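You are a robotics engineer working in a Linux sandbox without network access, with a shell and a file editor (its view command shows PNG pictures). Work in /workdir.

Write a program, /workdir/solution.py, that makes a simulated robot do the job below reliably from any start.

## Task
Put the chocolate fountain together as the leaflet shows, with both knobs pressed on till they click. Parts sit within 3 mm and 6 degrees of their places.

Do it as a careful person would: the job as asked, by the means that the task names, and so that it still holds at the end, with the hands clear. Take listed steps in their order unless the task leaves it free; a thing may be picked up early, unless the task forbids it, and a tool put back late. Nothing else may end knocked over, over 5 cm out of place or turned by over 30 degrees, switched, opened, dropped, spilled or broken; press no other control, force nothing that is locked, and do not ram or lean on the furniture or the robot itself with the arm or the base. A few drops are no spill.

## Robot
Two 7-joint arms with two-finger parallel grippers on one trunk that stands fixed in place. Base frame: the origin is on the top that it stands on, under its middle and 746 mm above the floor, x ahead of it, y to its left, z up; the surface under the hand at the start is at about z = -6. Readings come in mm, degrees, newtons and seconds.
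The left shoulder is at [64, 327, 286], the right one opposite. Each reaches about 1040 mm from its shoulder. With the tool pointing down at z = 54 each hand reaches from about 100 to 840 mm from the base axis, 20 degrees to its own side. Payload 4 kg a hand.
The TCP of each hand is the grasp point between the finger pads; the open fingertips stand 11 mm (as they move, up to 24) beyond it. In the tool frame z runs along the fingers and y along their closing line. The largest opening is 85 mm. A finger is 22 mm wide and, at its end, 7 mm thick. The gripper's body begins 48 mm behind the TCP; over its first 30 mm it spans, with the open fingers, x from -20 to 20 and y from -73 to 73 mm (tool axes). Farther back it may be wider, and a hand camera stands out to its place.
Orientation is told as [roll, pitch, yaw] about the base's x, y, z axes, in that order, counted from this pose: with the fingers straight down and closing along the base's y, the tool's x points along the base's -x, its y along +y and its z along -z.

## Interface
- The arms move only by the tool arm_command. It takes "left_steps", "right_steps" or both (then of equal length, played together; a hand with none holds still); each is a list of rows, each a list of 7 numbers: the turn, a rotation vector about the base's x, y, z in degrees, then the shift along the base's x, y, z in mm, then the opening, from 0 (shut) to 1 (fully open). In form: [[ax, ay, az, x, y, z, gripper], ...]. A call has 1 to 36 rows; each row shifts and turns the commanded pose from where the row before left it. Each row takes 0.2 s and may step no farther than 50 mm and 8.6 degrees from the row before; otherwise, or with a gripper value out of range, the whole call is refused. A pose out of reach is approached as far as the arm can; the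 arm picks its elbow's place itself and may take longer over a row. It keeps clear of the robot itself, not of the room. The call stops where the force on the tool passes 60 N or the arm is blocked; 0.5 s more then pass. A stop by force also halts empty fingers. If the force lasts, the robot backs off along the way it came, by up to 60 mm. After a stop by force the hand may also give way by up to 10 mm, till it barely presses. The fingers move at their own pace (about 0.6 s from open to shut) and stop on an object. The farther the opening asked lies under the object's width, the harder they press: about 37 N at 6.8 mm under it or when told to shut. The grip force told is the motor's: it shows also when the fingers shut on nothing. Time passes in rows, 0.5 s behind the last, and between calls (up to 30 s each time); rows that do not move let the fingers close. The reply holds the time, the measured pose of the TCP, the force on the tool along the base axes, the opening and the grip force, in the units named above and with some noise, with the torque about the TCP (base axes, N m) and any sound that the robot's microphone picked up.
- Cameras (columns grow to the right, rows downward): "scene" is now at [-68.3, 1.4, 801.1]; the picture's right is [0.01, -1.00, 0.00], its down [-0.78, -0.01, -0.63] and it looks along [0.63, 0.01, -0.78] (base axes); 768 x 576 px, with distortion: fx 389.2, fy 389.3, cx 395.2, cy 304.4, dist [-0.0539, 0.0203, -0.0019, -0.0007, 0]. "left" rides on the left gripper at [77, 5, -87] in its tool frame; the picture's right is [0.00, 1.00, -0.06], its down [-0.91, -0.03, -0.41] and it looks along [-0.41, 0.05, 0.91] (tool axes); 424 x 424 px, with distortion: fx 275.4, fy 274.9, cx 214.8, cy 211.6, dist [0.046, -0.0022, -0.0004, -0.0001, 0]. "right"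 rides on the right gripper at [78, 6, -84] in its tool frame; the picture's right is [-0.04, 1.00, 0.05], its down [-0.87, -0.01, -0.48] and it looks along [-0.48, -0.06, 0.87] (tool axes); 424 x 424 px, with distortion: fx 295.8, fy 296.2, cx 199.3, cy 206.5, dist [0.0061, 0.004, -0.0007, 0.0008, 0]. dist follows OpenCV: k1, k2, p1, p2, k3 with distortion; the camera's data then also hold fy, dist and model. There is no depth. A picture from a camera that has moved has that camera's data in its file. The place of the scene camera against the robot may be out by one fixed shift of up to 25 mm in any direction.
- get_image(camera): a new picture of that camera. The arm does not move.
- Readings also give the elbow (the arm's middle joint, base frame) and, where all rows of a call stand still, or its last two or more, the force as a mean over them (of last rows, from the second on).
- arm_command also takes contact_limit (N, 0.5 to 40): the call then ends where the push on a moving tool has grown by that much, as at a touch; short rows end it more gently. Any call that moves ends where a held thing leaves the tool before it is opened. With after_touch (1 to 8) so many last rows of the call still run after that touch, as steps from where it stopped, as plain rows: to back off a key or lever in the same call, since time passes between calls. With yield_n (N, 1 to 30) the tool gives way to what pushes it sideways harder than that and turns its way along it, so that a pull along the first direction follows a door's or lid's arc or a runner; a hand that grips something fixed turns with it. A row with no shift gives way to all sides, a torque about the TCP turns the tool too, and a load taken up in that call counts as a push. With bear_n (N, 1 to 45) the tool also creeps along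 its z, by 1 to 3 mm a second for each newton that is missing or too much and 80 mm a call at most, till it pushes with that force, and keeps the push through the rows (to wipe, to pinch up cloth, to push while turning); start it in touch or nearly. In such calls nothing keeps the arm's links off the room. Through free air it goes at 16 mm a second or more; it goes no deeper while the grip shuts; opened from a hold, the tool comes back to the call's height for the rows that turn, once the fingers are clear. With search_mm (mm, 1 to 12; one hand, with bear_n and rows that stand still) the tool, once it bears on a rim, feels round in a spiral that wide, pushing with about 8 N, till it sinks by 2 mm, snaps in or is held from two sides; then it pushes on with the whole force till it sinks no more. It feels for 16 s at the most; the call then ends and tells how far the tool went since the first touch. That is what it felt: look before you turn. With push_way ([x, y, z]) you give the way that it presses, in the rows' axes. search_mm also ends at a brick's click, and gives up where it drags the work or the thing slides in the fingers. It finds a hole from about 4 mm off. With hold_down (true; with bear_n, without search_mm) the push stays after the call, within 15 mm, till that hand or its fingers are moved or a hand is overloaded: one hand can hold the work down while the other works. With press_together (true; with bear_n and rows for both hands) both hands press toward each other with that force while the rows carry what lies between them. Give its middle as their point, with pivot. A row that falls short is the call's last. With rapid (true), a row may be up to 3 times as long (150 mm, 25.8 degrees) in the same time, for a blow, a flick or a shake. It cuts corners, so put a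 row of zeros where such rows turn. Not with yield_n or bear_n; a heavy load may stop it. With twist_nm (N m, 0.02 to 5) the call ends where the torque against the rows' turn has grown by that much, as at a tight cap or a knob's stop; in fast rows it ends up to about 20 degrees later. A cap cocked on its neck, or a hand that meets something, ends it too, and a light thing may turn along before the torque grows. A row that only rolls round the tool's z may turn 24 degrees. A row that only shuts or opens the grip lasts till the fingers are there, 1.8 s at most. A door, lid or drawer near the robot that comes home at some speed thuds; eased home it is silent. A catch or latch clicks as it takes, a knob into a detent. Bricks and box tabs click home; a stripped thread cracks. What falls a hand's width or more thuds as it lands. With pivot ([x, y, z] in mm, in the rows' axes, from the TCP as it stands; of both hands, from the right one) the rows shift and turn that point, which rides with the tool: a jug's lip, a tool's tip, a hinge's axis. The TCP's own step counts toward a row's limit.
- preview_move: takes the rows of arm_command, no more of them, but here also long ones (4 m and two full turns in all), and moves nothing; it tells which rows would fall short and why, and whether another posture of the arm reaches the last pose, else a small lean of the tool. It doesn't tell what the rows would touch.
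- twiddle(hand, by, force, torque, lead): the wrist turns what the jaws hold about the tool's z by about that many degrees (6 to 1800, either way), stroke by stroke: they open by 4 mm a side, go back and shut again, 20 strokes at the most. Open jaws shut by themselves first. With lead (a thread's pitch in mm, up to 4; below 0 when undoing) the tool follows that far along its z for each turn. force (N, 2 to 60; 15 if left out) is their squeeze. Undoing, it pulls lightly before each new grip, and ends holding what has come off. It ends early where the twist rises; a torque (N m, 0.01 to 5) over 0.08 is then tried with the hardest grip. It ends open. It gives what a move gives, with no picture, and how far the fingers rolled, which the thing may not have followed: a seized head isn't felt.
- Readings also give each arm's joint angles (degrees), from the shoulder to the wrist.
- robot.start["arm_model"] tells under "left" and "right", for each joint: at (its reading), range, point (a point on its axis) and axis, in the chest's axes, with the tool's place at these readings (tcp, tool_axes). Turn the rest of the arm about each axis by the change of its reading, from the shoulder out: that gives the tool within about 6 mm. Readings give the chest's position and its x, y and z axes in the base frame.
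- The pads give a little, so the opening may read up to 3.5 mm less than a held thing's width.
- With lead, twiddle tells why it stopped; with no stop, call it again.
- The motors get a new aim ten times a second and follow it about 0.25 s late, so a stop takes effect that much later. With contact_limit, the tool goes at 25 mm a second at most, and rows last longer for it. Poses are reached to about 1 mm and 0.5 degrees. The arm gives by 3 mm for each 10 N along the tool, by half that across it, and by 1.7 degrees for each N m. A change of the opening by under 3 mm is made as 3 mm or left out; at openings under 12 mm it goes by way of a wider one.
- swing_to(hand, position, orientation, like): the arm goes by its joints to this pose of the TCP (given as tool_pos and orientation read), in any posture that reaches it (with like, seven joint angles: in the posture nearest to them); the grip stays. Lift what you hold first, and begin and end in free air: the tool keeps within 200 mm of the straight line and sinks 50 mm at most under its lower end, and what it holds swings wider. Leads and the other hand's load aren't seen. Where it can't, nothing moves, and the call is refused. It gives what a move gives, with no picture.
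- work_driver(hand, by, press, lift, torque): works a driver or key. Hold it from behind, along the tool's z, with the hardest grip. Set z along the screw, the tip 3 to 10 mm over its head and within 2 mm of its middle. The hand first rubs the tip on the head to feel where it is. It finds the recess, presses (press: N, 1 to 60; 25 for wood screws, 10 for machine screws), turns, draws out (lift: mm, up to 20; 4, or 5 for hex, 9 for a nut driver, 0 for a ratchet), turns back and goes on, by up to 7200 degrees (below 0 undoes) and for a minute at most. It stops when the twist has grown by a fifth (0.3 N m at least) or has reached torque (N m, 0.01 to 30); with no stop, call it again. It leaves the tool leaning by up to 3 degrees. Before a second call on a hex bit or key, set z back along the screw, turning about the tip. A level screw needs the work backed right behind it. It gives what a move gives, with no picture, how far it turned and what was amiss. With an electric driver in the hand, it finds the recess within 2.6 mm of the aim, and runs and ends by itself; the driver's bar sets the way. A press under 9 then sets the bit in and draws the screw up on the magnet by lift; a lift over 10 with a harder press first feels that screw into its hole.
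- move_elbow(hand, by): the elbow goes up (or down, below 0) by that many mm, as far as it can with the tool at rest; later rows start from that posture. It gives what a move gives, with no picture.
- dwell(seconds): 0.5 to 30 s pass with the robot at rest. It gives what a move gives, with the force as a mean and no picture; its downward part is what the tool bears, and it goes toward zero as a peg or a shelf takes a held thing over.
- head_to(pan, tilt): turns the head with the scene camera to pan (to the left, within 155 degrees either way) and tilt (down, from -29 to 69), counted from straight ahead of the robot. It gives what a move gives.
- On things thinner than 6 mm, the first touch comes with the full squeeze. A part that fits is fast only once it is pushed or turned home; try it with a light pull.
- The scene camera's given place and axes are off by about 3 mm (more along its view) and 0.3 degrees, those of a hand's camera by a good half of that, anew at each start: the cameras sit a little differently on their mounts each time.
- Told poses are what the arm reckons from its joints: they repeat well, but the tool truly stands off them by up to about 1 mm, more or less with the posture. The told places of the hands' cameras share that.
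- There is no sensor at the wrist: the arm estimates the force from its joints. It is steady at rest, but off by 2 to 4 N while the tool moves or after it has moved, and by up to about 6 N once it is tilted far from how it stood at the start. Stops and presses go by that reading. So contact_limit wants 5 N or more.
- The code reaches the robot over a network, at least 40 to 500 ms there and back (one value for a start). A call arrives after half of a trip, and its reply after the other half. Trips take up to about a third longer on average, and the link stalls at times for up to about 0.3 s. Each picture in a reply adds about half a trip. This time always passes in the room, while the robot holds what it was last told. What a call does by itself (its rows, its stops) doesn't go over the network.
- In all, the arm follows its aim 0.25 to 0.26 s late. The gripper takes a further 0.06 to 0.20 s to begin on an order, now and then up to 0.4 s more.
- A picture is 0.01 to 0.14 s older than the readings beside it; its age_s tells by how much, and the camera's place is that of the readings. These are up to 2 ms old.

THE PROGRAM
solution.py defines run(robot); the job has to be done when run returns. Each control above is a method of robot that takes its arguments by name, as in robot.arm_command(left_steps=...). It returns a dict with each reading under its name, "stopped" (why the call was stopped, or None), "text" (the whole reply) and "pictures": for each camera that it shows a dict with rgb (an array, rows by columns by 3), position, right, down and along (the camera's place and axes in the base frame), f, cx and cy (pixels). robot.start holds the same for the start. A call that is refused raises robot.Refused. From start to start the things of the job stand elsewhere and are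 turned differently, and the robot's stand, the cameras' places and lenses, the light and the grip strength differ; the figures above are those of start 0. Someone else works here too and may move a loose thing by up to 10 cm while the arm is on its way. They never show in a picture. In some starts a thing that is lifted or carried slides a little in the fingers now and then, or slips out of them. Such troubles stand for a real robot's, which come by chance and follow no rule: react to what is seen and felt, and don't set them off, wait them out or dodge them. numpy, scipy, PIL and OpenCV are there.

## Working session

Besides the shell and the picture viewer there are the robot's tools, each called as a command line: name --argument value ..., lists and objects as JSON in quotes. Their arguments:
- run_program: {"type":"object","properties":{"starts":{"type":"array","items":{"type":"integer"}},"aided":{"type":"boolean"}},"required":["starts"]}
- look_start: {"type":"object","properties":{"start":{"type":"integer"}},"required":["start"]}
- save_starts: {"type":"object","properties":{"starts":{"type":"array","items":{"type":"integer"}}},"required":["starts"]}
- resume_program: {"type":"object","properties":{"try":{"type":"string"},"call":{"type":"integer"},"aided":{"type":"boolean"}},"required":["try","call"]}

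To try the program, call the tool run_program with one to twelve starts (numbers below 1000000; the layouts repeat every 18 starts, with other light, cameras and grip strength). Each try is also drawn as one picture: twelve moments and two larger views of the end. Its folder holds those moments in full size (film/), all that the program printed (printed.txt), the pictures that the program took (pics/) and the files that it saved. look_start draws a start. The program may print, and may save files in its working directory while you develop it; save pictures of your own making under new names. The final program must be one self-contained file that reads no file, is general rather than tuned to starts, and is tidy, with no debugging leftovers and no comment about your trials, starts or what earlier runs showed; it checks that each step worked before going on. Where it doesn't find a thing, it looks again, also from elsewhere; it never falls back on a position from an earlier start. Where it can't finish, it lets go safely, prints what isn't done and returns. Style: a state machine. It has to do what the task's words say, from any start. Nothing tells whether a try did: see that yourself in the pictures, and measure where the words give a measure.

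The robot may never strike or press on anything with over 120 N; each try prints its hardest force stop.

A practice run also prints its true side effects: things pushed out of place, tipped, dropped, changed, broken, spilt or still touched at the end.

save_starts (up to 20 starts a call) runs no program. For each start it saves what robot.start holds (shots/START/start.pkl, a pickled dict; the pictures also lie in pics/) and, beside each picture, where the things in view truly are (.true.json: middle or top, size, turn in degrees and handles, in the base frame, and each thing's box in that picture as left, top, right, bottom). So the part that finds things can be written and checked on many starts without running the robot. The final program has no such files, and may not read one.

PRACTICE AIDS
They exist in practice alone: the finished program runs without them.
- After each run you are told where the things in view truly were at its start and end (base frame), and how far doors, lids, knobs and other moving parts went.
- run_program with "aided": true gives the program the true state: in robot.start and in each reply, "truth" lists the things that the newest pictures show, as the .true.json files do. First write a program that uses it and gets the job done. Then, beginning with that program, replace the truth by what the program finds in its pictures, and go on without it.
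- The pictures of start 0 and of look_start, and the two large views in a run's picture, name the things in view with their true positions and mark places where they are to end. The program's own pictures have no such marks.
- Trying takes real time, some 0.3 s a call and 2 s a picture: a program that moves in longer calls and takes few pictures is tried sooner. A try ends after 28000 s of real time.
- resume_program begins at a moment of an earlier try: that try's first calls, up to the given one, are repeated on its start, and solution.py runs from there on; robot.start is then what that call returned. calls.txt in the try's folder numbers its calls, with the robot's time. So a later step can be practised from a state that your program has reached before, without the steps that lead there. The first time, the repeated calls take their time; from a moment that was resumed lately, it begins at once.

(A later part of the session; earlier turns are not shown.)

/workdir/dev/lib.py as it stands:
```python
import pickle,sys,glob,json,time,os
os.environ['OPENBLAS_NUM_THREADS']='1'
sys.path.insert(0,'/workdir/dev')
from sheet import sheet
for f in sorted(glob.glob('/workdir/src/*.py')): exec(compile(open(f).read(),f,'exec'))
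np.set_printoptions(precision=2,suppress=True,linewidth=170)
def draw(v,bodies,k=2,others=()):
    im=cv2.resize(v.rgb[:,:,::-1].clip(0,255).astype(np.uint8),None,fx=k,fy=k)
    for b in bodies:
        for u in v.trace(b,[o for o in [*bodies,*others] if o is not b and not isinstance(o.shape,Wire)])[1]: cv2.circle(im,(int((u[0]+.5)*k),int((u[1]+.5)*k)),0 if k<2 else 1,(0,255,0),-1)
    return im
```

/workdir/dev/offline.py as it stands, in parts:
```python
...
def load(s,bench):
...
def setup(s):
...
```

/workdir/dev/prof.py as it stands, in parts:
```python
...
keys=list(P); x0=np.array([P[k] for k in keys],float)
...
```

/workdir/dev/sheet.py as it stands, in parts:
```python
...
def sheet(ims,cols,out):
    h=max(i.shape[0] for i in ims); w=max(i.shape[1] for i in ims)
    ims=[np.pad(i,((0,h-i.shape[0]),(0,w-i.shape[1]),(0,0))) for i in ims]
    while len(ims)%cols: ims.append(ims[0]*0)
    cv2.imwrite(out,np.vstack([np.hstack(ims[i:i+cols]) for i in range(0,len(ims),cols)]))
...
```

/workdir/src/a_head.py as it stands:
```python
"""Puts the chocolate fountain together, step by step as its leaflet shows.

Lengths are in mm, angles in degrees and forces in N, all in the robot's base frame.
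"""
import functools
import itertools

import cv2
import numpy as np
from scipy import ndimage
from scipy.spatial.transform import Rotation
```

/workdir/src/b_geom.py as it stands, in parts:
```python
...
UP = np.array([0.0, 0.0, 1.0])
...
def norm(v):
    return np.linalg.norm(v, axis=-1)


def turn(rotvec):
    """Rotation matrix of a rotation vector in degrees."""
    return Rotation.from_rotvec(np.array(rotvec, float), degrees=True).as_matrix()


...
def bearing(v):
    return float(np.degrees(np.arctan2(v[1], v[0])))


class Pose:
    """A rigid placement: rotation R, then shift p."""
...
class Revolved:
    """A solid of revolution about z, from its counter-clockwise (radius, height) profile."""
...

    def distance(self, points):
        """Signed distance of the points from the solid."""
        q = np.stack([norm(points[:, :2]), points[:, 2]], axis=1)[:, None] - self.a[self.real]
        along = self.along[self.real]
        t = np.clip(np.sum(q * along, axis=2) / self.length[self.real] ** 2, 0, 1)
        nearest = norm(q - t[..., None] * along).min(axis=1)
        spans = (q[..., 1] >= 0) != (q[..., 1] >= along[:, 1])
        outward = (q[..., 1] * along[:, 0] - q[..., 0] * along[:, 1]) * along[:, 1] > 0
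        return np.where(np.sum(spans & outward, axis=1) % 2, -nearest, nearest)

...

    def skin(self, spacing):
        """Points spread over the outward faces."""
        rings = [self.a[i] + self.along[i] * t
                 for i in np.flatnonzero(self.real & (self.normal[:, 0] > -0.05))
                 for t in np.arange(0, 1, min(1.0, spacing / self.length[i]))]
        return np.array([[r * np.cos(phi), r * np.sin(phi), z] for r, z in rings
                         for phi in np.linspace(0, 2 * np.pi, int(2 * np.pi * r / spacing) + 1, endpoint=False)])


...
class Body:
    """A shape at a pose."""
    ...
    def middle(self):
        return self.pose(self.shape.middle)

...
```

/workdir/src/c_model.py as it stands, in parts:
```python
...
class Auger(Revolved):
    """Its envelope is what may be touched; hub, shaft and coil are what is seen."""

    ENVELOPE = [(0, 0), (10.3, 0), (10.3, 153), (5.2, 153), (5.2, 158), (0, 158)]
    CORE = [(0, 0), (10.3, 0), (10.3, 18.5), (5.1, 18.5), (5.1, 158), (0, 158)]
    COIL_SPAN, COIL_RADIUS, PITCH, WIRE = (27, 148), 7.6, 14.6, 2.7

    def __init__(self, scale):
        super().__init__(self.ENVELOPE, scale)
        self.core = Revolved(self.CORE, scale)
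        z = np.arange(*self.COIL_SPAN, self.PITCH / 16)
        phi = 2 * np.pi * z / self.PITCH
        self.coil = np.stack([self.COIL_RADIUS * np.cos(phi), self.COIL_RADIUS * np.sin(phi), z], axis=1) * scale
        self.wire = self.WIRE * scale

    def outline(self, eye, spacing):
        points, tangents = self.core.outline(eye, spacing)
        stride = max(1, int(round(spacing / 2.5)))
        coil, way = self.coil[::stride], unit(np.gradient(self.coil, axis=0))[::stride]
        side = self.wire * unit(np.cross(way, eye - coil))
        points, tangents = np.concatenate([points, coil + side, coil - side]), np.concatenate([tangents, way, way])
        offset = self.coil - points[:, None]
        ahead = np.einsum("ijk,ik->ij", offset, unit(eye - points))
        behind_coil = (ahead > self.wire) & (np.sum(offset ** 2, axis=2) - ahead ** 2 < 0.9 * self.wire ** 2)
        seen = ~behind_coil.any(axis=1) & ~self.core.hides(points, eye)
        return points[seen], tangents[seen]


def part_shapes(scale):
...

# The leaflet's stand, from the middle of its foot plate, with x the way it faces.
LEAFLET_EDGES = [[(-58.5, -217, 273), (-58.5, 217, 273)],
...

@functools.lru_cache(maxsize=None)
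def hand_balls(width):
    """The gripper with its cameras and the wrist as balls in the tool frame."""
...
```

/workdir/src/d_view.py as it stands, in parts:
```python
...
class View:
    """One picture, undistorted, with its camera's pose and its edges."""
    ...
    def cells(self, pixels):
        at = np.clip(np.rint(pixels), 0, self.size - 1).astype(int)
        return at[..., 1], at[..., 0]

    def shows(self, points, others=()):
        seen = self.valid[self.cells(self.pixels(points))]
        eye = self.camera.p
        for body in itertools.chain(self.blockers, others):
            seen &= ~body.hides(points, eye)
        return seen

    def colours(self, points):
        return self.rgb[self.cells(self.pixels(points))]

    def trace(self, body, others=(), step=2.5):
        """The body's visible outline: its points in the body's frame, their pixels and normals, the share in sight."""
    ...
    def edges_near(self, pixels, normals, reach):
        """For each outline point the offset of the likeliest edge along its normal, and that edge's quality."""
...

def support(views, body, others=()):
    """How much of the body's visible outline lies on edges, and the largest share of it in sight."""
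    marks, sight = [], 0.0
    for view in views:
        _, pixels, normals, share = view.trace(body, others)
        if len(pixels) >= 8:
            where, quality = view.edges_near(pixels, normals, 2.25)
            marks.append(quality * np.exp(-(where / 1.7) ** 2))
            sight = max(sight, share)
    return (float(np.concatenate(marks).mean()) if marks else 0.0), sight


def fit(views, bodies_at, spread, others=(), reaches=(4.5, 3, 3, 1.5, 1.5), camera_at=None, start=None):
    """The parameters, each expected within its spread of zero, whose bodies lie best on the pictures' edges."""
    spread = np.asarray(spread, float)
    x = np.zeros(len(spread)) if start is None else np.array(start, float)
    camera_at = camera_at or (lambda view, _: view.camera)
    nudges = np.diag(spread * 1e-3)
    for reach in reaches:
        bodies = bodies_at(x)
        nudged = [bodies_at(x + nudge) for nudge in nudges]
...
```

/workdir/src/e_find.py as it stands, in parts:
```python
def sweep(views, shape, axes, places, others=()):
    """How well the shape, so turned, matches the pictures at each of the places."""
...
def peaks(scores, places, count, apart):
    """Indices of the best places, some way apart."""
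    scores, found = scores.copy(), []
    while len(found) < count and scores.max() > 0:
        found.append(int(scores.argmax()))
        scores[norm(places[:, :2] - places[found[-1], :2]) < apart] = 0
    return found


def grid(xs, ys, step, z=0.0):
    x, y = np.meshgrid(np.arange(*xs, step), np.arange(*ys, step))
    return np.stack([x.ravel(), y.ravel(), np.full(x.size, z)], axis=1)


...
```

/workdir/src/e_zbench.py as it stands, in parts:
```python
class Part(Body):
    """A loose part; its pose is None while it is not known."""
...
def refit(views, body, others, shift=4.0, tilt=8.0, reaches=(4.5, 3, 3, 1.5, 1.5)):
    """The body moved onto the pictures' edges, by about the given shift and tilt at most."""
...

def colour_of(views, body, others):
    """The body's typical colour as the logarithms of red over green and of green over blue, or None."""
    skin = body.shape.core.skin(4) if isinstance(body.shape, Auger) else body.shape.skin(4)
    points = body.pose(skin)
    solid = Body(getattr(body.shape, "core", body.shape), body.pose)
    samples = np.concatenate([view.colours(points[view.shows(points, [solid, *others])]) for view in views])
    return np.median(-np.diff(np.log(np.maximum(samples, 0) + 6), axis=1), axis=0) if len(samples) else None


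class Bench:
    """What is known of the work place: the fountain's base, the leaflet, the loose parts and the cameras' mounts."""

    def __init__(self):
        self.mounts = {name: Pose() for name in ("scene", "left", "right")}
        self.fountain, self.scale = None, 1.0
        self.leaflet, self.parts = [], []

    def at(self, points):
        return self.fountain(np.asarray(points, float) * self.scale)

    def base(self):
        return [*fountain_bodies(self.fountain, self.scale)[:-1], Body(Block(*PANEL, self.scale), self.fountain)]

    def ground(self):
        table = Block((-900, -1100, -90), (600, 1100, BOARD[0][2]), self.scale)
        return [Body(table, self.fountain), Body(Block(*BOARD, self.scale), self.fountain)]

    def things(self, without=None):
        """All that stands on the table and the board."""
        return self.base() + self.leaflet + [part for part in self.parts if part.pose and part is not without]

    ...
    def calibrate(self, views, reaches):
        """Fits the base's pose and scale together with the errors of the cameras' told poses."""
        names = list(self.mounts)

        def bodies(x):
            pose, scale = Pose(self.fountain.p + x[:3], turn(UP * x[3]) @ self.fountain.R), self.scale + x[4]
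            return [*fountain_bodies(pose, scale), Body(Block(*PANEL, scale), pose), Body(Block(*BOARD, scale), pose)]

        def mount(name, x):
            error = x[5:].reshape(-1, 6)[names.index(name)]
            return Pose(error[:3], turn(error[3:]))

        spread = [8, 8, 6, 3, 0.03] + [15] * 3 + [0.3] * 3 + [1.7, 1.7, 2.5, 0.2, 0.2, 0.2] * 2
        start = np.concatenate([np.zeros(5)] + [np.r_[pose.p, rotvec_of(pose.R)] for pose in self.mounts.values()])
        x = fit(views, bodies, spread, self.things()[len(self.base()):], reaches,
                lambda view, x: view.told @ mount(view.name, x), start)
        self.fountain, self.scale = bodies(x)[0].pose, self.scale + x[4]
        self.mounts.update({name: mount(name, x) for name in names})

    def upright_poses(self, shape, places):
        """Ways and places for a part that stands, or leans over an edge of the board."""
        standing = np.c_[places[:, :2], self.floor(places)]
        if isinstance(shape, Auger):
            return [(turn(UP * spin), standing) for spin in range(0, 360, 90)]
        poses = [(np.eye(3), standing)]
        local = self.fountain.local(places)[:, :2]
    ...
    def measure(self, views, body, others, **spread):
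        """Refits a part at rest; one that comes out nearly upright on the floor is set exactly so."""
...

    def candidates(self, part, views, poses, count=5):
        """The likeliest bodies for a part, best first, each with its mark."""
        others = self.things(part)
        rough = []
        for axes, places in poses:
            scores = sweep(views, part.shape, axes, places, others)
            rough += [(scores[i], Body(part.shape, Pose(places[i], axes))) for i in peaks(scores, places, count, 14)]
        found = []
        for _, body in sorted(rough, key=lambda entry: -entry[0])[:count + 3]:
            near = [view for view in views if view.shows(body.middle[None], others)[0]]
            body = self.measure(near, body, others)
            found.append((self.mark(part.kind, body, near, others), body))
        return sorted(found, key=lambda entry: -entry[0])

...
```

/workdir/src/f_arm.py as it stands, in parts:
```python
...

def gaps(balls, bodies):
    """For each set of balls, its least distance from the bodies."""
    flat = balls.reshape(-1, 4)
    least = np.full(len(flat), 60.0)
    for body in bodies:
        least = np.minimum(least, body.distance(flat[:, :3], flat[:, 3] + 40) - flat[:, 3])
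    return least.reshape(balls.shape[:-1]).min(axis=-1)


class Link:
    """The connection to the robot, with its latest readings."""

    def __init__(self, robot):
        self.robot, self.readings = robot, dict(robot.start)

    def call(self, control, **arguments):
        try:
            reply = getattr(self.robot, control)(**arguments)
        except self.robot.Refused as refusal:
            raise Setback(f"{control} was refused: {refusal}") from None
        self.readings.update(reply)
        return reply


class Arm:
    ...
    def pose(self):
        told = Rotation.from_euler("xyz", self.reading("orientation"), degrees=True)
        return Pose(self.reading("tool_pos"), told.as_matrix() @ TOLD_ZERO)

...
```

```bash
cd /workdir; cat > /tmp/t1.py <<'E'
exec(open('/workdir/dev/offline.py').read())
for r in ('005','006'):
    S=pickle.load(open(f'runs/{r}_start18/shots.pkl','rb')); print([p['name'] for p in S], S[0].keys())
E
python3 /tmp/t1.py; sed -n 1,40p dev/prof.py
```

```text
['tierL', 'crown', 'tierS', 'boss', 'side1', 'side2', 'side3', 'tube', 'lying', 'panel', 'knob', 'ring', 'auger', 'auger2', 'tube2', 'gripA', 'gripB', 'gripC'] dict_keys(['position', 'right', 'down', 'along', 'f', 'cx', 'cy', 'fy', 'dist', 'model', 'age_s', 'rgb', 'name', 'cam', 'truth', 'state'])
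['r0', 'side1', 'side2', 'side3', 'side4', 'gripA', 'gripB', 'gripC', 'gripD', 'gripE', 'gripF', 'auger', 'auger2', 'tube2', 'lying', 'augertop'] dict_keys(['position', 'right', 'down', 'along', 'f', 'cx', 'cy', 'fy', 'dist', 'model', 'age_s', 'rgb', 'name', 'cam', 'truth', 'state'])
import pickle,sys
sys.path.insert(0,'dev')
from sheet import sheet
exec(''.join(open('src/'+f).read() for f in('a_head.py','b_geom.py','d_view.py')))
np.set_printoptions(precision=2,suppress=True,linewidth=170)
mounts={'left':Pose(),'right':Pose()}
V={}
for r,names in(('005','tierL crown tierS boss side1 tube lying panel knob ring'),('006','r0 side1 side2 side3 side4 auger auger2 tube2 lying augertop')):
    for p in pickle.load(open(f'runs/{r}_start18/shots.pkl','rb')):
        if p['name'] in names.split():
            from mini import Rm
            T=Pose(p['state'][p['cam']+'_tool_pos'],Rm(p['state'][p['cam']+'_orientation']))
            V[r[2]+p['name']]=View(p,p['cam'],mounts,[Body(Block([-13,s*41,-60],[13,s*70,13]),T) for s in(1,-1)])
def circle(c,r): return [np.array(c)+r*heading(a) for a in range(0,361,10)]
P=dict(bx=513,by=4.6,yaw=6,rim=100,rimz=83.5,rimi=97.5,rimiz=86,fl=64.4,flz=58,bo=14.6,boz=73,pin=3.7,pinz=89.5,ft=80,sh=75,shz=46,
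 dx=29,dy=137,dz=36,dr=17,dw=17,sr=2.7,sz=48,px=62,py=172,
 t1x=562,t1y=247,t2x=621,t2y=152,tr=20,ts=35,tn=14.7,th=60.5,ti=11.7,so=15.5,sd=10,lx=679,ly=238,lz=13.6,lyaw=1,
 Lx=469,Ly=-183,Mx=644,My=-343,Sx=668,Sy=-207,co=22.4,ci=15.5,ch=37,cb=21.5,LR=66.3,MR=52.6,SR=39,Sr=33,Sz=12,Mr=42,Mz=13,Lr=51,Lz=13,ez=1,
 cx=445,cy=-362,cr=20,cz=14,cR=26.3,cZ=25,cI=23.5,cIz=26,ci2=15.5,kx=474,ky=351,kr=13,kh=17.5,hx=649,hy=-20,rx=382,ry=368,ro=22,ri=15.5,rh=5.9,
 ax=397,ay=221,ar=10,ah=19,asr=4.7,aH=154,z0=7.4,pp=0,
 **{h+str(i):0 for h in('left','right') for i in range(6)})
def build(P):
    g=type('g',(),P); z=g.z0; B={}
    T=Pose([g.bx,g.by,z],turn(UP*g.yaw))
    B['bowl']=Body(Revolved([(0,0),(g.ft,0),(g.sh,g.shz),(60,g.shz+3),(60,55),(g.rim,g.rimz),(g.rimi,g.rimiz),(g.fl,g.flz),(g.bo,g.flz),(g.bo,g.boz),(g.pin,g.boz),(g.pin,g.pinz),(0,g.pinz)]),T)
    B['disc']=Body(Wire([circle((-g.dx,g.dy,g.dz),g.dr),circle((g.dx,g.dy,g.dz),g.dw),[(-g.px,100,g.dz),(-g.px,g.py,g.dz),(g.px,g.py,g.dz),(g.px,100,g.dz)]]),T)
    for s in(1,-1): B['shaft%d'%s]=Body(Revolved([(0,g.dz),(g.sr,g.dz),(g.sr,g.sz),(0,g.sz)]),T@Pose([s*g.dx,g.dy,0]))
    tube=Revolved([(g.so,0),(g.tr,0),(g.tr,g.ts),(g.tn,g.ts),(g.tn,g.th),(g.ti,g.th),(g.ti,g.sd),(g.so,g.sd)])
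    B['t1']=Body(tube,Pose([g.t1x,g.t1y,z]));B['t2']=Body(tube,Pose([g.t2x,g.t2y,z]));B['t3']=Body(tube,Pose([g.lx,g.ly,g.lz],turn(UP*g.lyaw)@turn([0,90,0])))
    for k in 'LMS':
        B[k]=Body(Revolved([(P[k+'R']-3,g.ez),(P[k+'R'],g.ez),(P[k+'r'],P[k+'z']),(g.co,g.cb),(g.co,g.ch),(g.ci,g.ch),(g.ci,21),(20,21)]),Pose([P[k+'x'],P[k+'y'],z]))
    B['crown']=Body(Revolved([(g.ci2,0),(g.cr,0),(g.cr,g.cz),(g.cR,g.cZ),(g.cI,g.cIz),(g.ci2,g.cz)]),Pose([g.cx,g.cy,z]))
    kn=Revolved([(0,0),(g.kr,0),(g.kr,g.kh),(0,g.kh)])
    B['k']=Body(kn,Pose([g.kx,g.ky,z]));B['h']=Body(kn,Pose([g.hx,g.hy,z]))
    B['ring']=Body(Revolved([(g.ri,0),(g.ro,0),(g.ro,g.rh),(g.ri,g.rh)]),Pose([g.rx,g.ry,z]))
    B['hub']=Body(Revolved([(0,0),(g.ar,0),(g.ar,g.ah),(0,g.ah)]),Pose([g.ax,g.ay,z]))
    B['tip']=Body(Revolved([(0,g.aH-6),(g.asr,g.aH-6),(g.asr,g.aH),(0,g.aH)]),Pose([g.ax,g.ay,z]))
    return B
from scipy.spatial import cKDTree
keys=list(P); x0=np.array([P[k] for k in keys],float)
```

```bash
cd /workdir; cat > /tmp/t1.py <<'E'
exec(open('/workdir/dev/offline.py').read())
mounts={'left':Pose(),'right':Pose()}
V=[]
for r in ('005','006'):
    for p in pickle.load(open(f'runs/{r}_start18/shots.pkl','rb')):
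        if p['name'].startswith('auger'): V.append(View(p,p['cam'],mounts)); print([t for t in p['truth'] if t['name']=='auger'])
sh=Auger(0.975)
best=max((support(V,Body(sh,Pose([397,221,7.4],turn(UP*a))))[0],a) for a in range(0,360,15)); print(best)
b=refit(V,Body(sh,Pose([397,221,7.4],turn(UP*best[1]))),[])
print(b.pose.p,support(V,b))
sheet([draw(v,[b],3)[:,300:1000] for v in V[:4]],4,'pics/a.png')
E
python3 /tmp/t1.py
```

```text
[{'name': 'auger', 'centre': [397.0, 221.0, 84.0], 'size': [20.0, 20.0, 154.0], 'yaw': -156.0, 'tilt': 0, 'foot_top_z': [7.0, 161.0]}]
[{'name': 'auger', 'centre': [397.0, 221.0, 84.0], 'size': [20.0, 20.0, 154.0], 'yaw': -156.0, 'tilt': 0, 'foot_top_z': [7.0, 161.0]}]
[{'name': 'auger', 'centre': [397.0, 221.0, 84.0], 'size': [20.0, 20.0, 154.0], 'yaw': -156.0, 'tilt': 0, 'foot_top_z': [7.0, 161.0]}]
[{'name': 'auger', 'centre': [397.0, 221.0, 84.0], 'size': [20.0, 20.0, 154.0], 'yaw': -156.0, 'tilt': 0, 'foot_top_z': [7.0, 161.0]}]
[{'name': 'auger', 'centre': [397.0, 221.0, 84.0], 'size': [20.0, 20.0, 154.0], 'yaw': -156.0, 'tilt': 0, 'foot_top_z': [7.0, 161.0]}]
(0.3820858324650719, 0)
[395.96 221.48   8.13] (0.49460774316585837, 1.0)
```

View /workdir/pics/a.png

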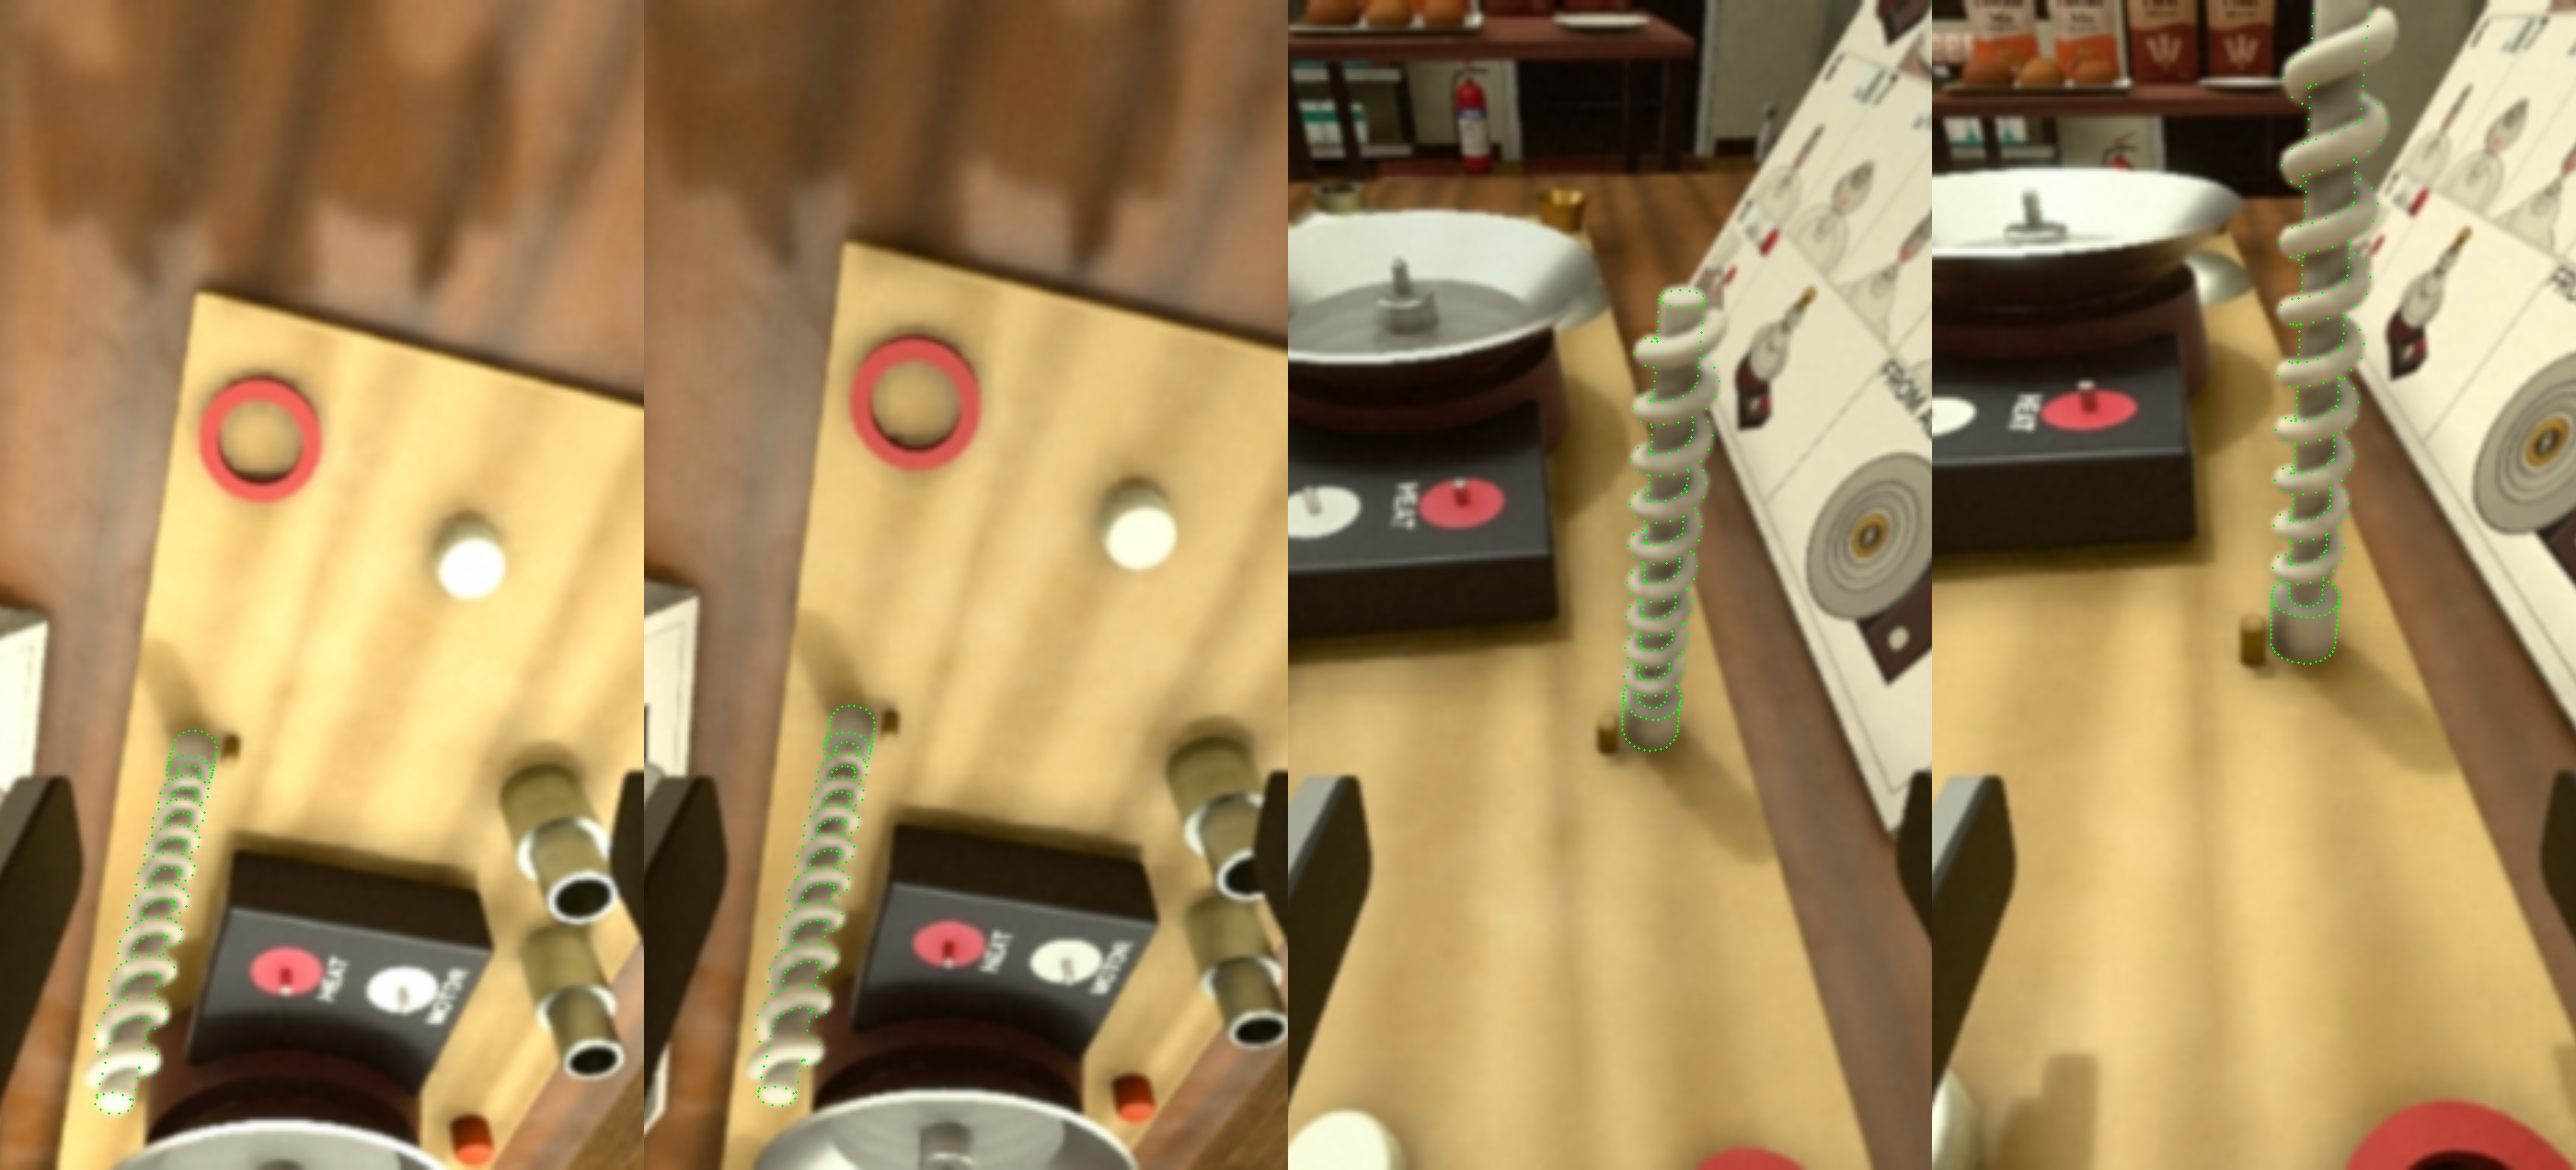

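```bash
cd /workdir; cat > /tmp/t1.py <<'E'
exec(open('/workdir/dev/offline.py').read())
mounts={'left':Pose(),'right':Pose()}
V=[]
for r in ('006',):
    for p in pickle.load(open(f'runs/{r}_start18/shots.pkl','rb')):
        if p['name'].startswith('auger'): V.append(View(p,p['cam'],mounts))
def ev():
    sh=Auger(0.975)
    best=max((support(V,Body(sh,Pose([396,221.5,7.4],turn(UP*a))))[0],a) for a in range(0,360,30))
    b=refit(V,Body(sh,Pose([396,221.5,7.4],turn(UP*best[1]))),[])
    return round(support(V,b)[0],3),b
for k,vals in (('PITCH',(14.4,14.8,15,15.1,15.2,15.3,15.5)),('WIRE',(2.2,2.5,2.8,3.1)),('COIL_RADIUS',(7,7.3,7.6,7.9)),('COIL_SPAN',((22,148),(25,148),(25,150),(25,153),(28,150)))):
    R=[]
    for v in vals:
        setattr(Auger,k,v); m,b=ev(); R.append((m,v)); print(k,v,m,b.pose.p,round(bearing(b.pose.R[:,0])))
    setattr(Auger,k,max(R)[1])
m,b=ev()
sheet([draw(v,[b],3)[:,300:1000] for v in V[:4]],3,'pics/a.png')
E
python3 /tmp/t1.py
```

```text
PITCH 14.4 0.502 [395.98 222.37   8.85] -23
PITCH 14.8 0.483 [395.78 220.08   7.27] 11
PITCH 15 0.463 [395.57 218.68   6.06] 19
PITCH 15.1 0.452 [395.47 218.02   5.55] 27
PITCH 15.2 0.432 [395.49 218.25   5.7 ] 36
PITCH 15.3 0.425 [395.56 218.86   6.16] 49
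PITCH 15.5 0.403 [395.6  219.19   6.43] 76
WIRE 2.2 0.454 [395.92 222.5    8.9 ] -42
WIRE 2.5 0.478 [395.88 222.39   8.83] -32
WIRE 2.8 0.511 [395.97 222.39   8.86] -21
WIRE 3.1 0.525 [396.   222.6    8.96] -16
COIL_RADIUS 7 0.496 [395.91 222.35   8.84] -17
COIL_RADIUS 7.3 0.522 [395.98 222.52   8.92] -16
COIL_RADIUS 7.6 0.525 [396.   222.6    8.96] -16
COIL_RADIUS 7.9 0.514 [396.01 222.47   8.91] -18
COIL_SPAN (22, 148) 0.509 [395.99 222.51   8.92] -17
COIL_SPAN (25, 148) 0.52 [396.   222.54   8.93] -16
COIL_SPAN (25, 150) 0.523 [396.   222.65   9.  ] -16
COIL_SPAN (25, 153) 0.528 [395.95 222.61   8.93] -18
COIL_SPAN (28, 150) 0.527 [396.   222.69   9.02] -16
```

```bash
cd /workdir; cat > /tmp/t1.py <<'E'
exec(open('/workdir/dev/offline.py').read())
D=[]
for s in (1,2,3,5,8,9,10,15):
    bench,V,T,arms=setup(s); t=[t for t in T if t['name']=='auger'][0]
    p=np.r_[t['centre'][:2],bench.fountain.p[2]]
    D.append((bench,[v for n,v in V.items() if n!='scene' and v.shows(p[None]+UP*80)[0]],p,t['yaw']))
def ev():
    M=[];Y=[]
    for bench,V,p,yaw in D:
        sh=Auger(bench.scale)
        best=max((support(V,Body(sh,Pose(p,turn(UP*a))))[0],a) for a in range(0,360,60))
        b=refit(V,Body(sh,Pose(p,turn(UP*best[1]))),bench.base(),(2,2,1e-3),1e-3,(3,2.25,1.5))
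        M.append(support(V,b,bench.base())[0]); Y.append(round((bearing(b.pose.R[:,0])-yaw)%360))
    return round(np.mean(M),3),Y
for k,vals in (('PITCH',(14.0,14.2,14.4,14.6,14.8,15)),('WIRE',(2.5,2.8,3.1,3.4)),('COIL_RADIUS',(7,7.3,7.6,7.9)),('COIL_SPAN',((25,148),(25,153),(28,150)))):
    R=[]
    for v in vals:
        setattr(Auger,k,v); m,b=ev(); R.append((m,v)); print(k,v,m,b)
    setattr(Auger,k,max(R)[1])
E
python3 /tmp/t1.py
```

```text
PITCH 14.0 0.455 [77, 90, 71, 67, 56, 67, 56, 42]
PITCH 14.2 0.481 [114, 111, 100, 94, 90, 94, 83, 88]
PITCH 14.4 0.499 [138, 148, 137, 130, 119, 130, 118, 127]
PITCH 14.6 0.502 [174, 182, 169, 162, 149, 165, 149, 176]
PITCH 14.8 0.489 [207, 217, 202, 194, 178, 199, 185, 220]
PITCH 15 0.465 [243, 244, 228, 216, 208, 218, 214, 264]
WIRE 2.5 0.48 [174, 181, 169, 164, 150, 163, 150, 177]
WIRE 2.8 0.505 [174, 183, 168, 160, 149, 166, 148, 175]
WIRE 3.1 0.501 [176, 183, 165, 152, 148, 166, 145, 165]
WIRE 3.4 0.471 [180, 181, 157, 145, 149, 158, 143, 149]
COIL_RADIUS 7 0.489 [177, 182, 173, 168, 155, 171, 149, 176]
COIL_RADIUS 7.3 0.503 [176, 182, 171, 166, 152, 169, 148, 175]
COIL_RADIUS 7.6 0.505 [174, 183, 168, 160, 149, 166, 148, 175]
COIL_RADIUS 7.9 0.49 [170, 181, 166, 156, 145, 162, 146, 172]
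COIL_SPAN (25, 148) 0.505 [174, 183, 169, 159, 149, 166, 148, 175]
COIL_SPAN (25, 153) 0.512 [174, 183, 168, 159, 150, 167, 150, 176]
COIL_SPAN (28, 150) 0.508 [174, 184, 169, 158, 150, 167, 150, 175]
```

```bash
cd /workdir; python3 - <<'E'
p='src/c_model.py'; s=open(p).read()
s=s.replace("(27, 148), 7.6, 14.6, 2.7","(25, 153), 7.5, 14.5, 2.9")
s=s.replace('''# The leaflet's stand, from''','''# Bounds on a part's colour against the board's: logarithms of red over green, and of green over blue.
TINTS = {"seal ring": ((0.18, -1), (9, 9)), "heat knob": ((0.18, -1), (9, 9)),
         "motor knob": ((-9, -9), (0.02, -0.04)), "crown": ((-9, 0.15), (0.4, 9))}
STEEL_TINT = ((-9, -9), (0.18, 0.4))

# The leaflet's stand, from''')
open(p,'w').write(s)
p='src/b_geom.py'; s=open(p).read()
s=s.replace('''    def distance(self, points):
        """Signed distance of the points from the solid."""''','''    @functools.cached_property
    def filled(self):
        """The solid with its hollows filled."""
        corners = np.concatenate([self.a, [(0, self.a[:, 1].min()), (0, self.height)]])
        return Revolved(corners[ConvexHull(corners).vertices])

    def distance(self, points):
        """Signed distance of the points from the solid."""''')
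s=s.replace('''    def skin(self, spacing):''','''    @functools.lru_cache(maxsize=None)
    def skin(self, spacing):''')
open(p,'w').write(s)
p='src/a_head.py'; s=open(p).read()
s=s.replace("from scipy import ndimage\n","from scipy.spatial import ConvexHull\n")
open(p,'w').write(s)
p='src/d_view.py'; s=open(p).read()
a=s.index('def support('); b=s.index('def fit(')
s=s[:a]+'''def support(views, body, others=()):
    """How much of the body's visible outline lies on edges, and how many whole outlines' worth is in sight."""
    total, sight = 0.0, 1e-9
    for view in views:
        _, pixels, normals, share = view.trace(body, others)
        if len(pixels) >= 8:
            where, quality = view.edges_near(pixels, normals, 2.25)
            total += share * np.mean(quality * np.exp(-(where / 1.7) ** 2))
            sight += share
    return total / sight, sight


'''+s[b:]
s=s.replace('''    def colours(self, points):
        return self.rgb[self.cells(self.pixels(points))]
''','''    def tints(self, points, others):
        """For the points in sight, the logarithms of red over green and of green over blue."""
        colours = self.rgb[self.cells(self.pixels(points[self.shows(points, others)]))]
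        return -np.diff(np.log(np.maximum(colours, 0) + 6), axis=1)
''')
open(p,'w').write(s)
p='src/e_zbench.py'; s=open(p).read()
a=s.index('def colour_of('); b=s.index('class Bench')
s=s[:a]+s[b:]
s=s.replace('''        self.fountain, self.scale = None, 1.0
''','''        self.board_tints = {}
        self.fountain, self.scale = None, 1.0
''')
s=s.replace('''        self.mounts.update({name: mount(name, x) for name in names})
''','''        self.mounts.update({name: mount(name, x) for name in names})

    def learn_tints(self, views):
        board = self.at(grid((-120, 160), (-400, 420), 20))
        for name in self.mounts:
            samples = [view.tints(board, self.things()) for view in views if view.name == name]
            self.board_tints[name] = np.median(np.concatenate(samples), axis=0)
''')
a=s.index('    def candidates(')
s=s[:a]+'''    def locate(self, part, views, places, fallen=False):
        """Looks for a part at the places, and sets its pose if it is there."""
        others = self.things(part)
        hulls = [Body(body.shape.filled, body.pose) for body in others if isinstance(body, Part)]
        rough = []
        for axes, spots in (self.fallen_poses if fallen else self.upright_poses)(part.shape, places):
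            middles = np.c_[spots + axes @ part.shape.middle, np.zeros(len(spots))]
            spots = spots[gaps(middles[:, None], hulls) > 4]
            scores = sweep(views, part.shape, axes, spots, others)
            rough += [(scores[i], Body(part.shape, Pose(spots[i], axes))) for i in peaks(scores, spots, 8, 14)]
        best, part.pose = 0.26 if part.kind == "auger" else 0.33 if part.kind in TINTS else 0.42, None
        for _, body in sorted(rough, key=lambda entry: -entry[0])[:8]:
            near = [view for view in views if view.shows(body.middle[None], others)[0]]
            body = self.measure(near, body, others)
            skin = body.pose(part.shape.skin(8))
            if gaps(np.c_[skin, np.zeros(len(skin))], hulls + self.base() + self.ground()) > -4:
                mark = self.mark(part.kind, body, near, others)
                if mark > best:
                    best, part.pose = mark, body.pose
        return part.pose is not None

    def mark(self, kind, body, views, others):
        """How well the pictures bear out that a part of this kind is there."""
        core = Body(getattr(body.shape, "core", body.shape), body.pose)
        skin = body.pose(core.shape.skin(4))
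        tints = [tint for view in views for tint in view.tints(skin, [core, *others]) - self.board_tints[view.name]]
        low, high = TINTS.get(kind, STEEL_TINT)
        if not tints or np.any((np.median(tints, axis=0) < low) | (np.median(tints, axis=0) > high)):
            return 0.0
        share, sight = support(views, body, others)
        return share * sight / (sight + 0.15)


'''
open(p,'w').write(s)
p='src/e_find.py'; s=open(p).read()
s=s.replace("scores.max() > 0:","scores.max(initial=0) > 0:")
open(p,'w').write(s)
# move gaps to geometry
p='src/f_arm.py'; s=open(p).read()
a=s.index('def gaps('); b=s.index('class Link'); g=s[a:b]; open(p,'w').write(s[:a]+s[b:])
open('src/b_geom.py','a').write(g)
E
cat > /tmp/t3.py <<'E'
exec(open('/workdir/dev/offline.py').read())
NAMES={'large tier':'large fountain tier','medium tier':'medium fountain tier','small tier':'small fountain tier','crown':'fountain crown','tube':'tower tube'}
om=Bench.mark; L=[]
def mk(self,k,b,v,o):
    m=om(self,k,b,v,o); L.append((m,b)); return m
Bench.mark=mk
for s in map(int,sys.argv[1:]):
    bench,V,T,arms=setup(s); views=[v for n,v in V.items() if n[1:]not in('K3',)]
    shapes=part_shapes(bench.scale); places=bench.at(grid((-230,280),(-500,520),3.5))
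    t0=time.time(); bench.learn_tints(views); out=[]
    bench.parts=[Part(k,shapes[k]) for k in ['large tier','medium tier','small tier','auger','tube','tube','tube','crown','seal ring','heat knob','motor knob']]
    for fallen in (0,1):
      for part in bench.parts:
        if part.pose: continue
        tr=[t for t in T if t['name']==NAMES.get(part.kind,part.kind)]
        def err(b): return min([norm(b.middle-t['centre']) for t in tr] or [999])
        L.clear(); ok=bench.locate(part,views,places,fallen)
        g=max([m for m,b in L if err(b)<5],default=0); b_=max([m for m,b in L if err(b)>=8],default=0)
        out.append('%s%s %.2f/%.2f%s'%('F:'*fallen,part.kind[:3],g,b_,'' if ok and err(part)<3 else ' WRONG' if ok else ' none'))
    print(s,'%.0fs'%(time.time()-t0),' | '.join(out),flush=True)
    pickle.dump([(p.kind,p.pose) for p in bench.parts],open(f'/tmp/parts{s}.pkl','wb'))
E
(python3 /tmp/t3.py 0 1 2 3 4 5 6 7 8 > /tmp/o1 2>&1 &  python3 /tmp/t3.py 9 10 11 12 13 14 15 16 17 > /tmp/o2 2>&1; wait); cat /tmp/o1 /tmp/o2
```

```text
0 71s lar 0.67/0.40 | med 0.61/0.37 | sma 0.70/0.23 | aug 0.32/0.22 | tub 0.54/0.15 | tub 0.50/0.15 | tub 0.00/0.15 none | cro 0.54/0.00 | sea 0.60/0.00 | hea 0.75/0.23 | mot 0.58/0.24 | F:tub 0.32/0.25 none
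1 98s lar 0.76/0.45 | med 0.61/0.41 | sma 0.71/0.28 | aug 0.41/0.00 | tub 0.56/0.20 | tub 0.00/0.20 none | tub 0.00/0.20 none | cro 0.58/0.16 | sea 0.69/0.00 | hea 0.68/0.26 | mot 0.60/0.29 | F:tub 0.41/0.19 none | F:tub 0.41/0.19 none
2 31s lar 0.71/0.36 | med 0.64/0.35 | sma 0.64/0.24 | aug 0.36/0.00 | tub 0.62/0.25 | tub 0.51/0.25 | tub 0.46/0.25 | cro 0.61/0.00 | sea 0.64/0.20 | hea 0.70/0.15 | mot 0.63/0.13
3 70s lar 0.77/0.45 | med 0.68/0.39 | sma 0.73/0.30 | aug 0.42/0.00 | tub 0.65/0.14 | tub 0.62/0.14 | tub 0.00/0.14 none | cro 0.61/0.00 | sea 0.72/0.00 | hea 0.70/0.25 | mot 0.61/0.24 | F:tub 0.35/0.17 none
4 31s lar 0.69/0.44 | med 0.63/0.33 | sma 0.70/0.27 | aug 0.43/0.00 | tub 0.62/0.22 | tub 0.62/0.26 | tub 0.56/0.26 | cro 0.60/0.00 | sea 0.66/0.00 | hea 0.61/0.26 | mot 0.51/0.13
5 69s lar 0.65/0.41 | med 0.56/0.38 | sma 0.69/0.28 | aug 0.40/0.20 | tub 0.55/0.24 | tub 0.50/0.24 | tub 0.00/0.24 none | cro 0.54/0.00 | sea 0.71/0.00 | hea 0.69/0.16 | mot 0.66/0.35 | F:tub 0.00/0.31 none
6 31s lar 0.68/0.40 | med 0.62/0.36 | sma 0.70/0.28 | aug 0.37/0.15 | tub 0.62/0.15 | tub 0.51/0.15 | tub 0.48/0.16 | cro 0.63/0.00 | sea 0.71/0.00 | hea 0.71/0.25 | mot 0.59/0.00
7 31s lar 0.68/0.41 | med 0.59/0.37 | sma 0.70/0.23 | aug 0.39/0.21 | tub 0.57/0.14 | tub 0.52/0.14 | tub 0.47/0.14 | cro 0.59/0.00 | sea 0.65/0.00 | hea 0.65/0.21 | mot 0.54/0.41
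8 30s lar 0.74/0.41 | med 0.61/0.37 | sma 0.72/0.19 | aug 0.40/0.17 | tub 0.54/0.18 | tub 0.53/0.18 | tub 0.50/0.18 | cro 0.58/0.00 | sea 0.68/0.00 | hea 0.72/0.24 | mot 0.58/0.55
9 32s lar 0.64/0.39 | med 0.59/0.35 | sma 0.64/0.15 | aug 0.47/0.20 | tub 0.61/0.20 | tub 0.52/0.20 | tub 0.50/0.20 | cro 0.61/0.00 | sea 0.66/0.00 | hea 0.69/0.20 | mot 0.56/0.49
10 31s lar 0.64/0.43 | med 0.63/0.37 | sma 0.69/0.26 | aug 0.45/0.21 | tub 0.60/0.24 | tub 0.58/0.24 | tub 0.56/0.24 | cro 0.60/0.00 | sea 0.71/0.00 | hea 0.63/0.23 | mot 0.61/0.44
11 27s lar 0.65/0.39 | med 0.62/0.34 | sma 0.66/0.22 | aug 0.34/0.21 | tub 0.61/0.21 | tub 0.48/0.21 | tub 0.48/0.21 | cro 0.66/0.00 | sea 0.59/0.18 | hea 0.58/0.27 | mot 0.64/0.28
12 62s lar 0.76/0.39 | med 0.64/0.36 | sma 0.69/0.18 | aug 0.37/0.19 | tub 0.59/0.16 | tub 0.56/0.16 | tub 0.00/0.16 none | cro 0.58/0.00 | sea 0.66/0.00 | hea 0.61/0.25 | mot 0.57/0.46 | F:tub 0.36/0.29 none
13 28s lar 0.74/0.37 | med 0.61/0.34 | sma 0.69/0.18 | aug 0.42/0.00 | tub 0.58/0.17 | tub 0.57/0.17 | tub 0.52/0.17 | cro 0.53/0.00 | sea 0.69/0.00 | hea 0.71/0.28 | mot 0.53/0.45
14 133s lar 0.72/0.39 | med 0.62/0.38 | sma 0.67/0.22 | aug 0.00/0.11 none | tub 0.63/0.25 | tub 0.56/0.25 | tub 0.52/0.25 | cro 0.62/0.00 | sea 0.38/0.00 | hea 0.56/0.00 | mot 0.52/0.23 | F:aug 0.00/0.14 none
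15 67s lar 0.76/0.42 | med 0.61/0.38 | sma 0.71/0.19 | aug 0.39/0.00 | tub 0.56/0.22 | tub 0.45/0.22 | tub 0.00/0.22 none | cro 0.61/0.00 | sea 0.74/0.02 | hea 0.62/0.24 | mot 0.65/0.47 | F:tub 0.35/0.28 none
16 60s lar 0.74/0.33 | med 0.64/0.35 | sma 0.64/0.19 | aug 0.37/0.14 | tub 0.60/0.24 | tub 0.59/0.24 | tub 0.00/0.24 none | cro 0.63/0.00 | sea 0.72/0.25 | hea 0.75/0.25 | mot 0.69/0.32 | F:tub 0.40/0.17 none
17 64s lar 0.75/0.40 | med 0.62/0.36 | sma 0.73/0.20 | aug 0.39/0.00 | tub 0.52/0.19 | tub 0.50/0.20 | tub 0.00/0.20 none | cro 0.58/0.44 | sea 0.62/0.00 | hea 0.72/0.24 | mot 0.66/0.28 | F:tub 0.42/0.30 none
```

```bash
cd /workdir; cat > /tmp/t1.py <<'E'
exec(open('/workdir/dev/offline.py').read())
ims=[]
for s in (0,1,5,12,14):
    bench,V,T,arms=setup(s); sh=part_shapes(bench.scale)
    for t in T:
        if (t['name']=='tower tube' and t['tilt']>45) or (s==14 and t['name']=='auger'):
            c=np.array(t['centre']); k='tube' if 'tube' in t['name'] else 'auger'
            if k=='tube': cands=[Body(sh[k],Pose(c-R@sh[k].middle,R)) for R in [turn(UP*a)@turn([0,90,0]) for a in range(0,360,6)]]
            else: cands=[Body(sh[k],Pose(c-sh[k].middle,turn(UP*a))) for a in range(0,360,30)]
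            near=[(n,v) for n,v in V.items() if v.shows(c[None],bench.things())[0]]; vs=[v for n,v in near]
            b=max(cands,key=lambda b:support(vs,b,bench.things())[0]); b=refit(vs,b,bench.things())
            print(s,t,b.middle-c,[(n,round(support([v],b,bench.things())[0],2)) for n,v in near])
            for n,v in near:
                u=v.pixels(c); r=36 if k=='tube' else 72
                im=np.pad(draw(v,[b],4,bench.things()),((r*4,r*4),(r*4,r*4),(0,0))); x,y=(u*4).astype(int); im=cv2.resize(im[y:y+8*r,x:x+8*r],(288,288)); cv2.putText(im,f'{s}{n}',(5,15),0,.5,(0,255,255)); ims.append(im)
sheet(ims,6,'pics/a.png')
E
python3 /tmp/t1.py
```

```text
0 {'name': 'tower tube', 'centre': [710.0, 238.0, 13.0], 'size': [40.0, 40.0, 60.0], 'yaw': 91.0, 'tilt': 90, 'foot_top_z': [-12.0, 37.0]} [-0.1  -0.12 -1.14] [('scene', np.float64(0.21)), ('lA', np.float64(0.46)), ('lC', np.float64(0.29)), ('lB', np.float64(0.31)), ('lK1', np.float64(0.38))]
1 {'name': 'tower tube', 'centre': [761.0, -106.0, 11.0], 'size': [40.0, 40.0, 60.0], 'yaw': -90.0, 'tilt': 90, 'foot_top_z': [-17.0, 39.0]} [-0.07 -0.75 -0.52] [('scene', np.float64(0.29)), ('lC', np.float64(0.48)), ('lK1', np.float64(0.37)), ('lK2', np.float64(0.46)), ('rB', np.float64(0.49)), ('rK1', np.float64(0.42)), ('rK2', np.float64(0.5))]
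1 {'name': 'tower tube', 'centre': [390.0, 169.0, 11.0], 'size': [40.0, 40.0, 60.0], 'yaw': -98.0, 'tilt': 90, 'foot_top_z': [-14.0, 35.0]} [ 0.    0.48 -1.01] [('scene', np.float64(0.3)), ('lA', np.float64(0.36)), ('lC', np.float64(0.32)), ('rK3', np.float64(0.38))]
5 {'name': 'tower tube', 'centre': [387.0, 309.0, 9.0], 'size': [38.0, 38.0, 57.0], 'yaw': 96.0, 'tilt': 90, 'foot_top_z': [-14.0, 33.0]} [ 0.08 -0.71 -0.63] [('scene', np.float64(0.35)), ('lA', np.float64(0.27)), ('lC', np.float64(0.27)), ('rK3', np.float64(0.26))]
12 {'name': 'tower tube', 'centre': [836.0, 317.0, 14.0], 'size': [39.0, 39.0, 59.0], 'yaw': -89.0, 'tilt': 90, 'foot_top_z': [-9.0, 38.0]} [-1.24 -1.26  0.02] [('scene', np.float64(0.3)), ('lA', np.float64(0.38)), ('lK1', np.float64(0.48))]
14 {'name': 'auger', 'centre': [566.0, 162.0, 81.0], 'size': [20.0, 20.0, 152.0], 'yaw': 139.0, 'tilt': 0, 'foot_top_z': [5.0, 156.0]} [-0.22  0.31 -0.8 ] [('scene', np.float64(0.27)), ('rK3', np.float64(0.63))]
```

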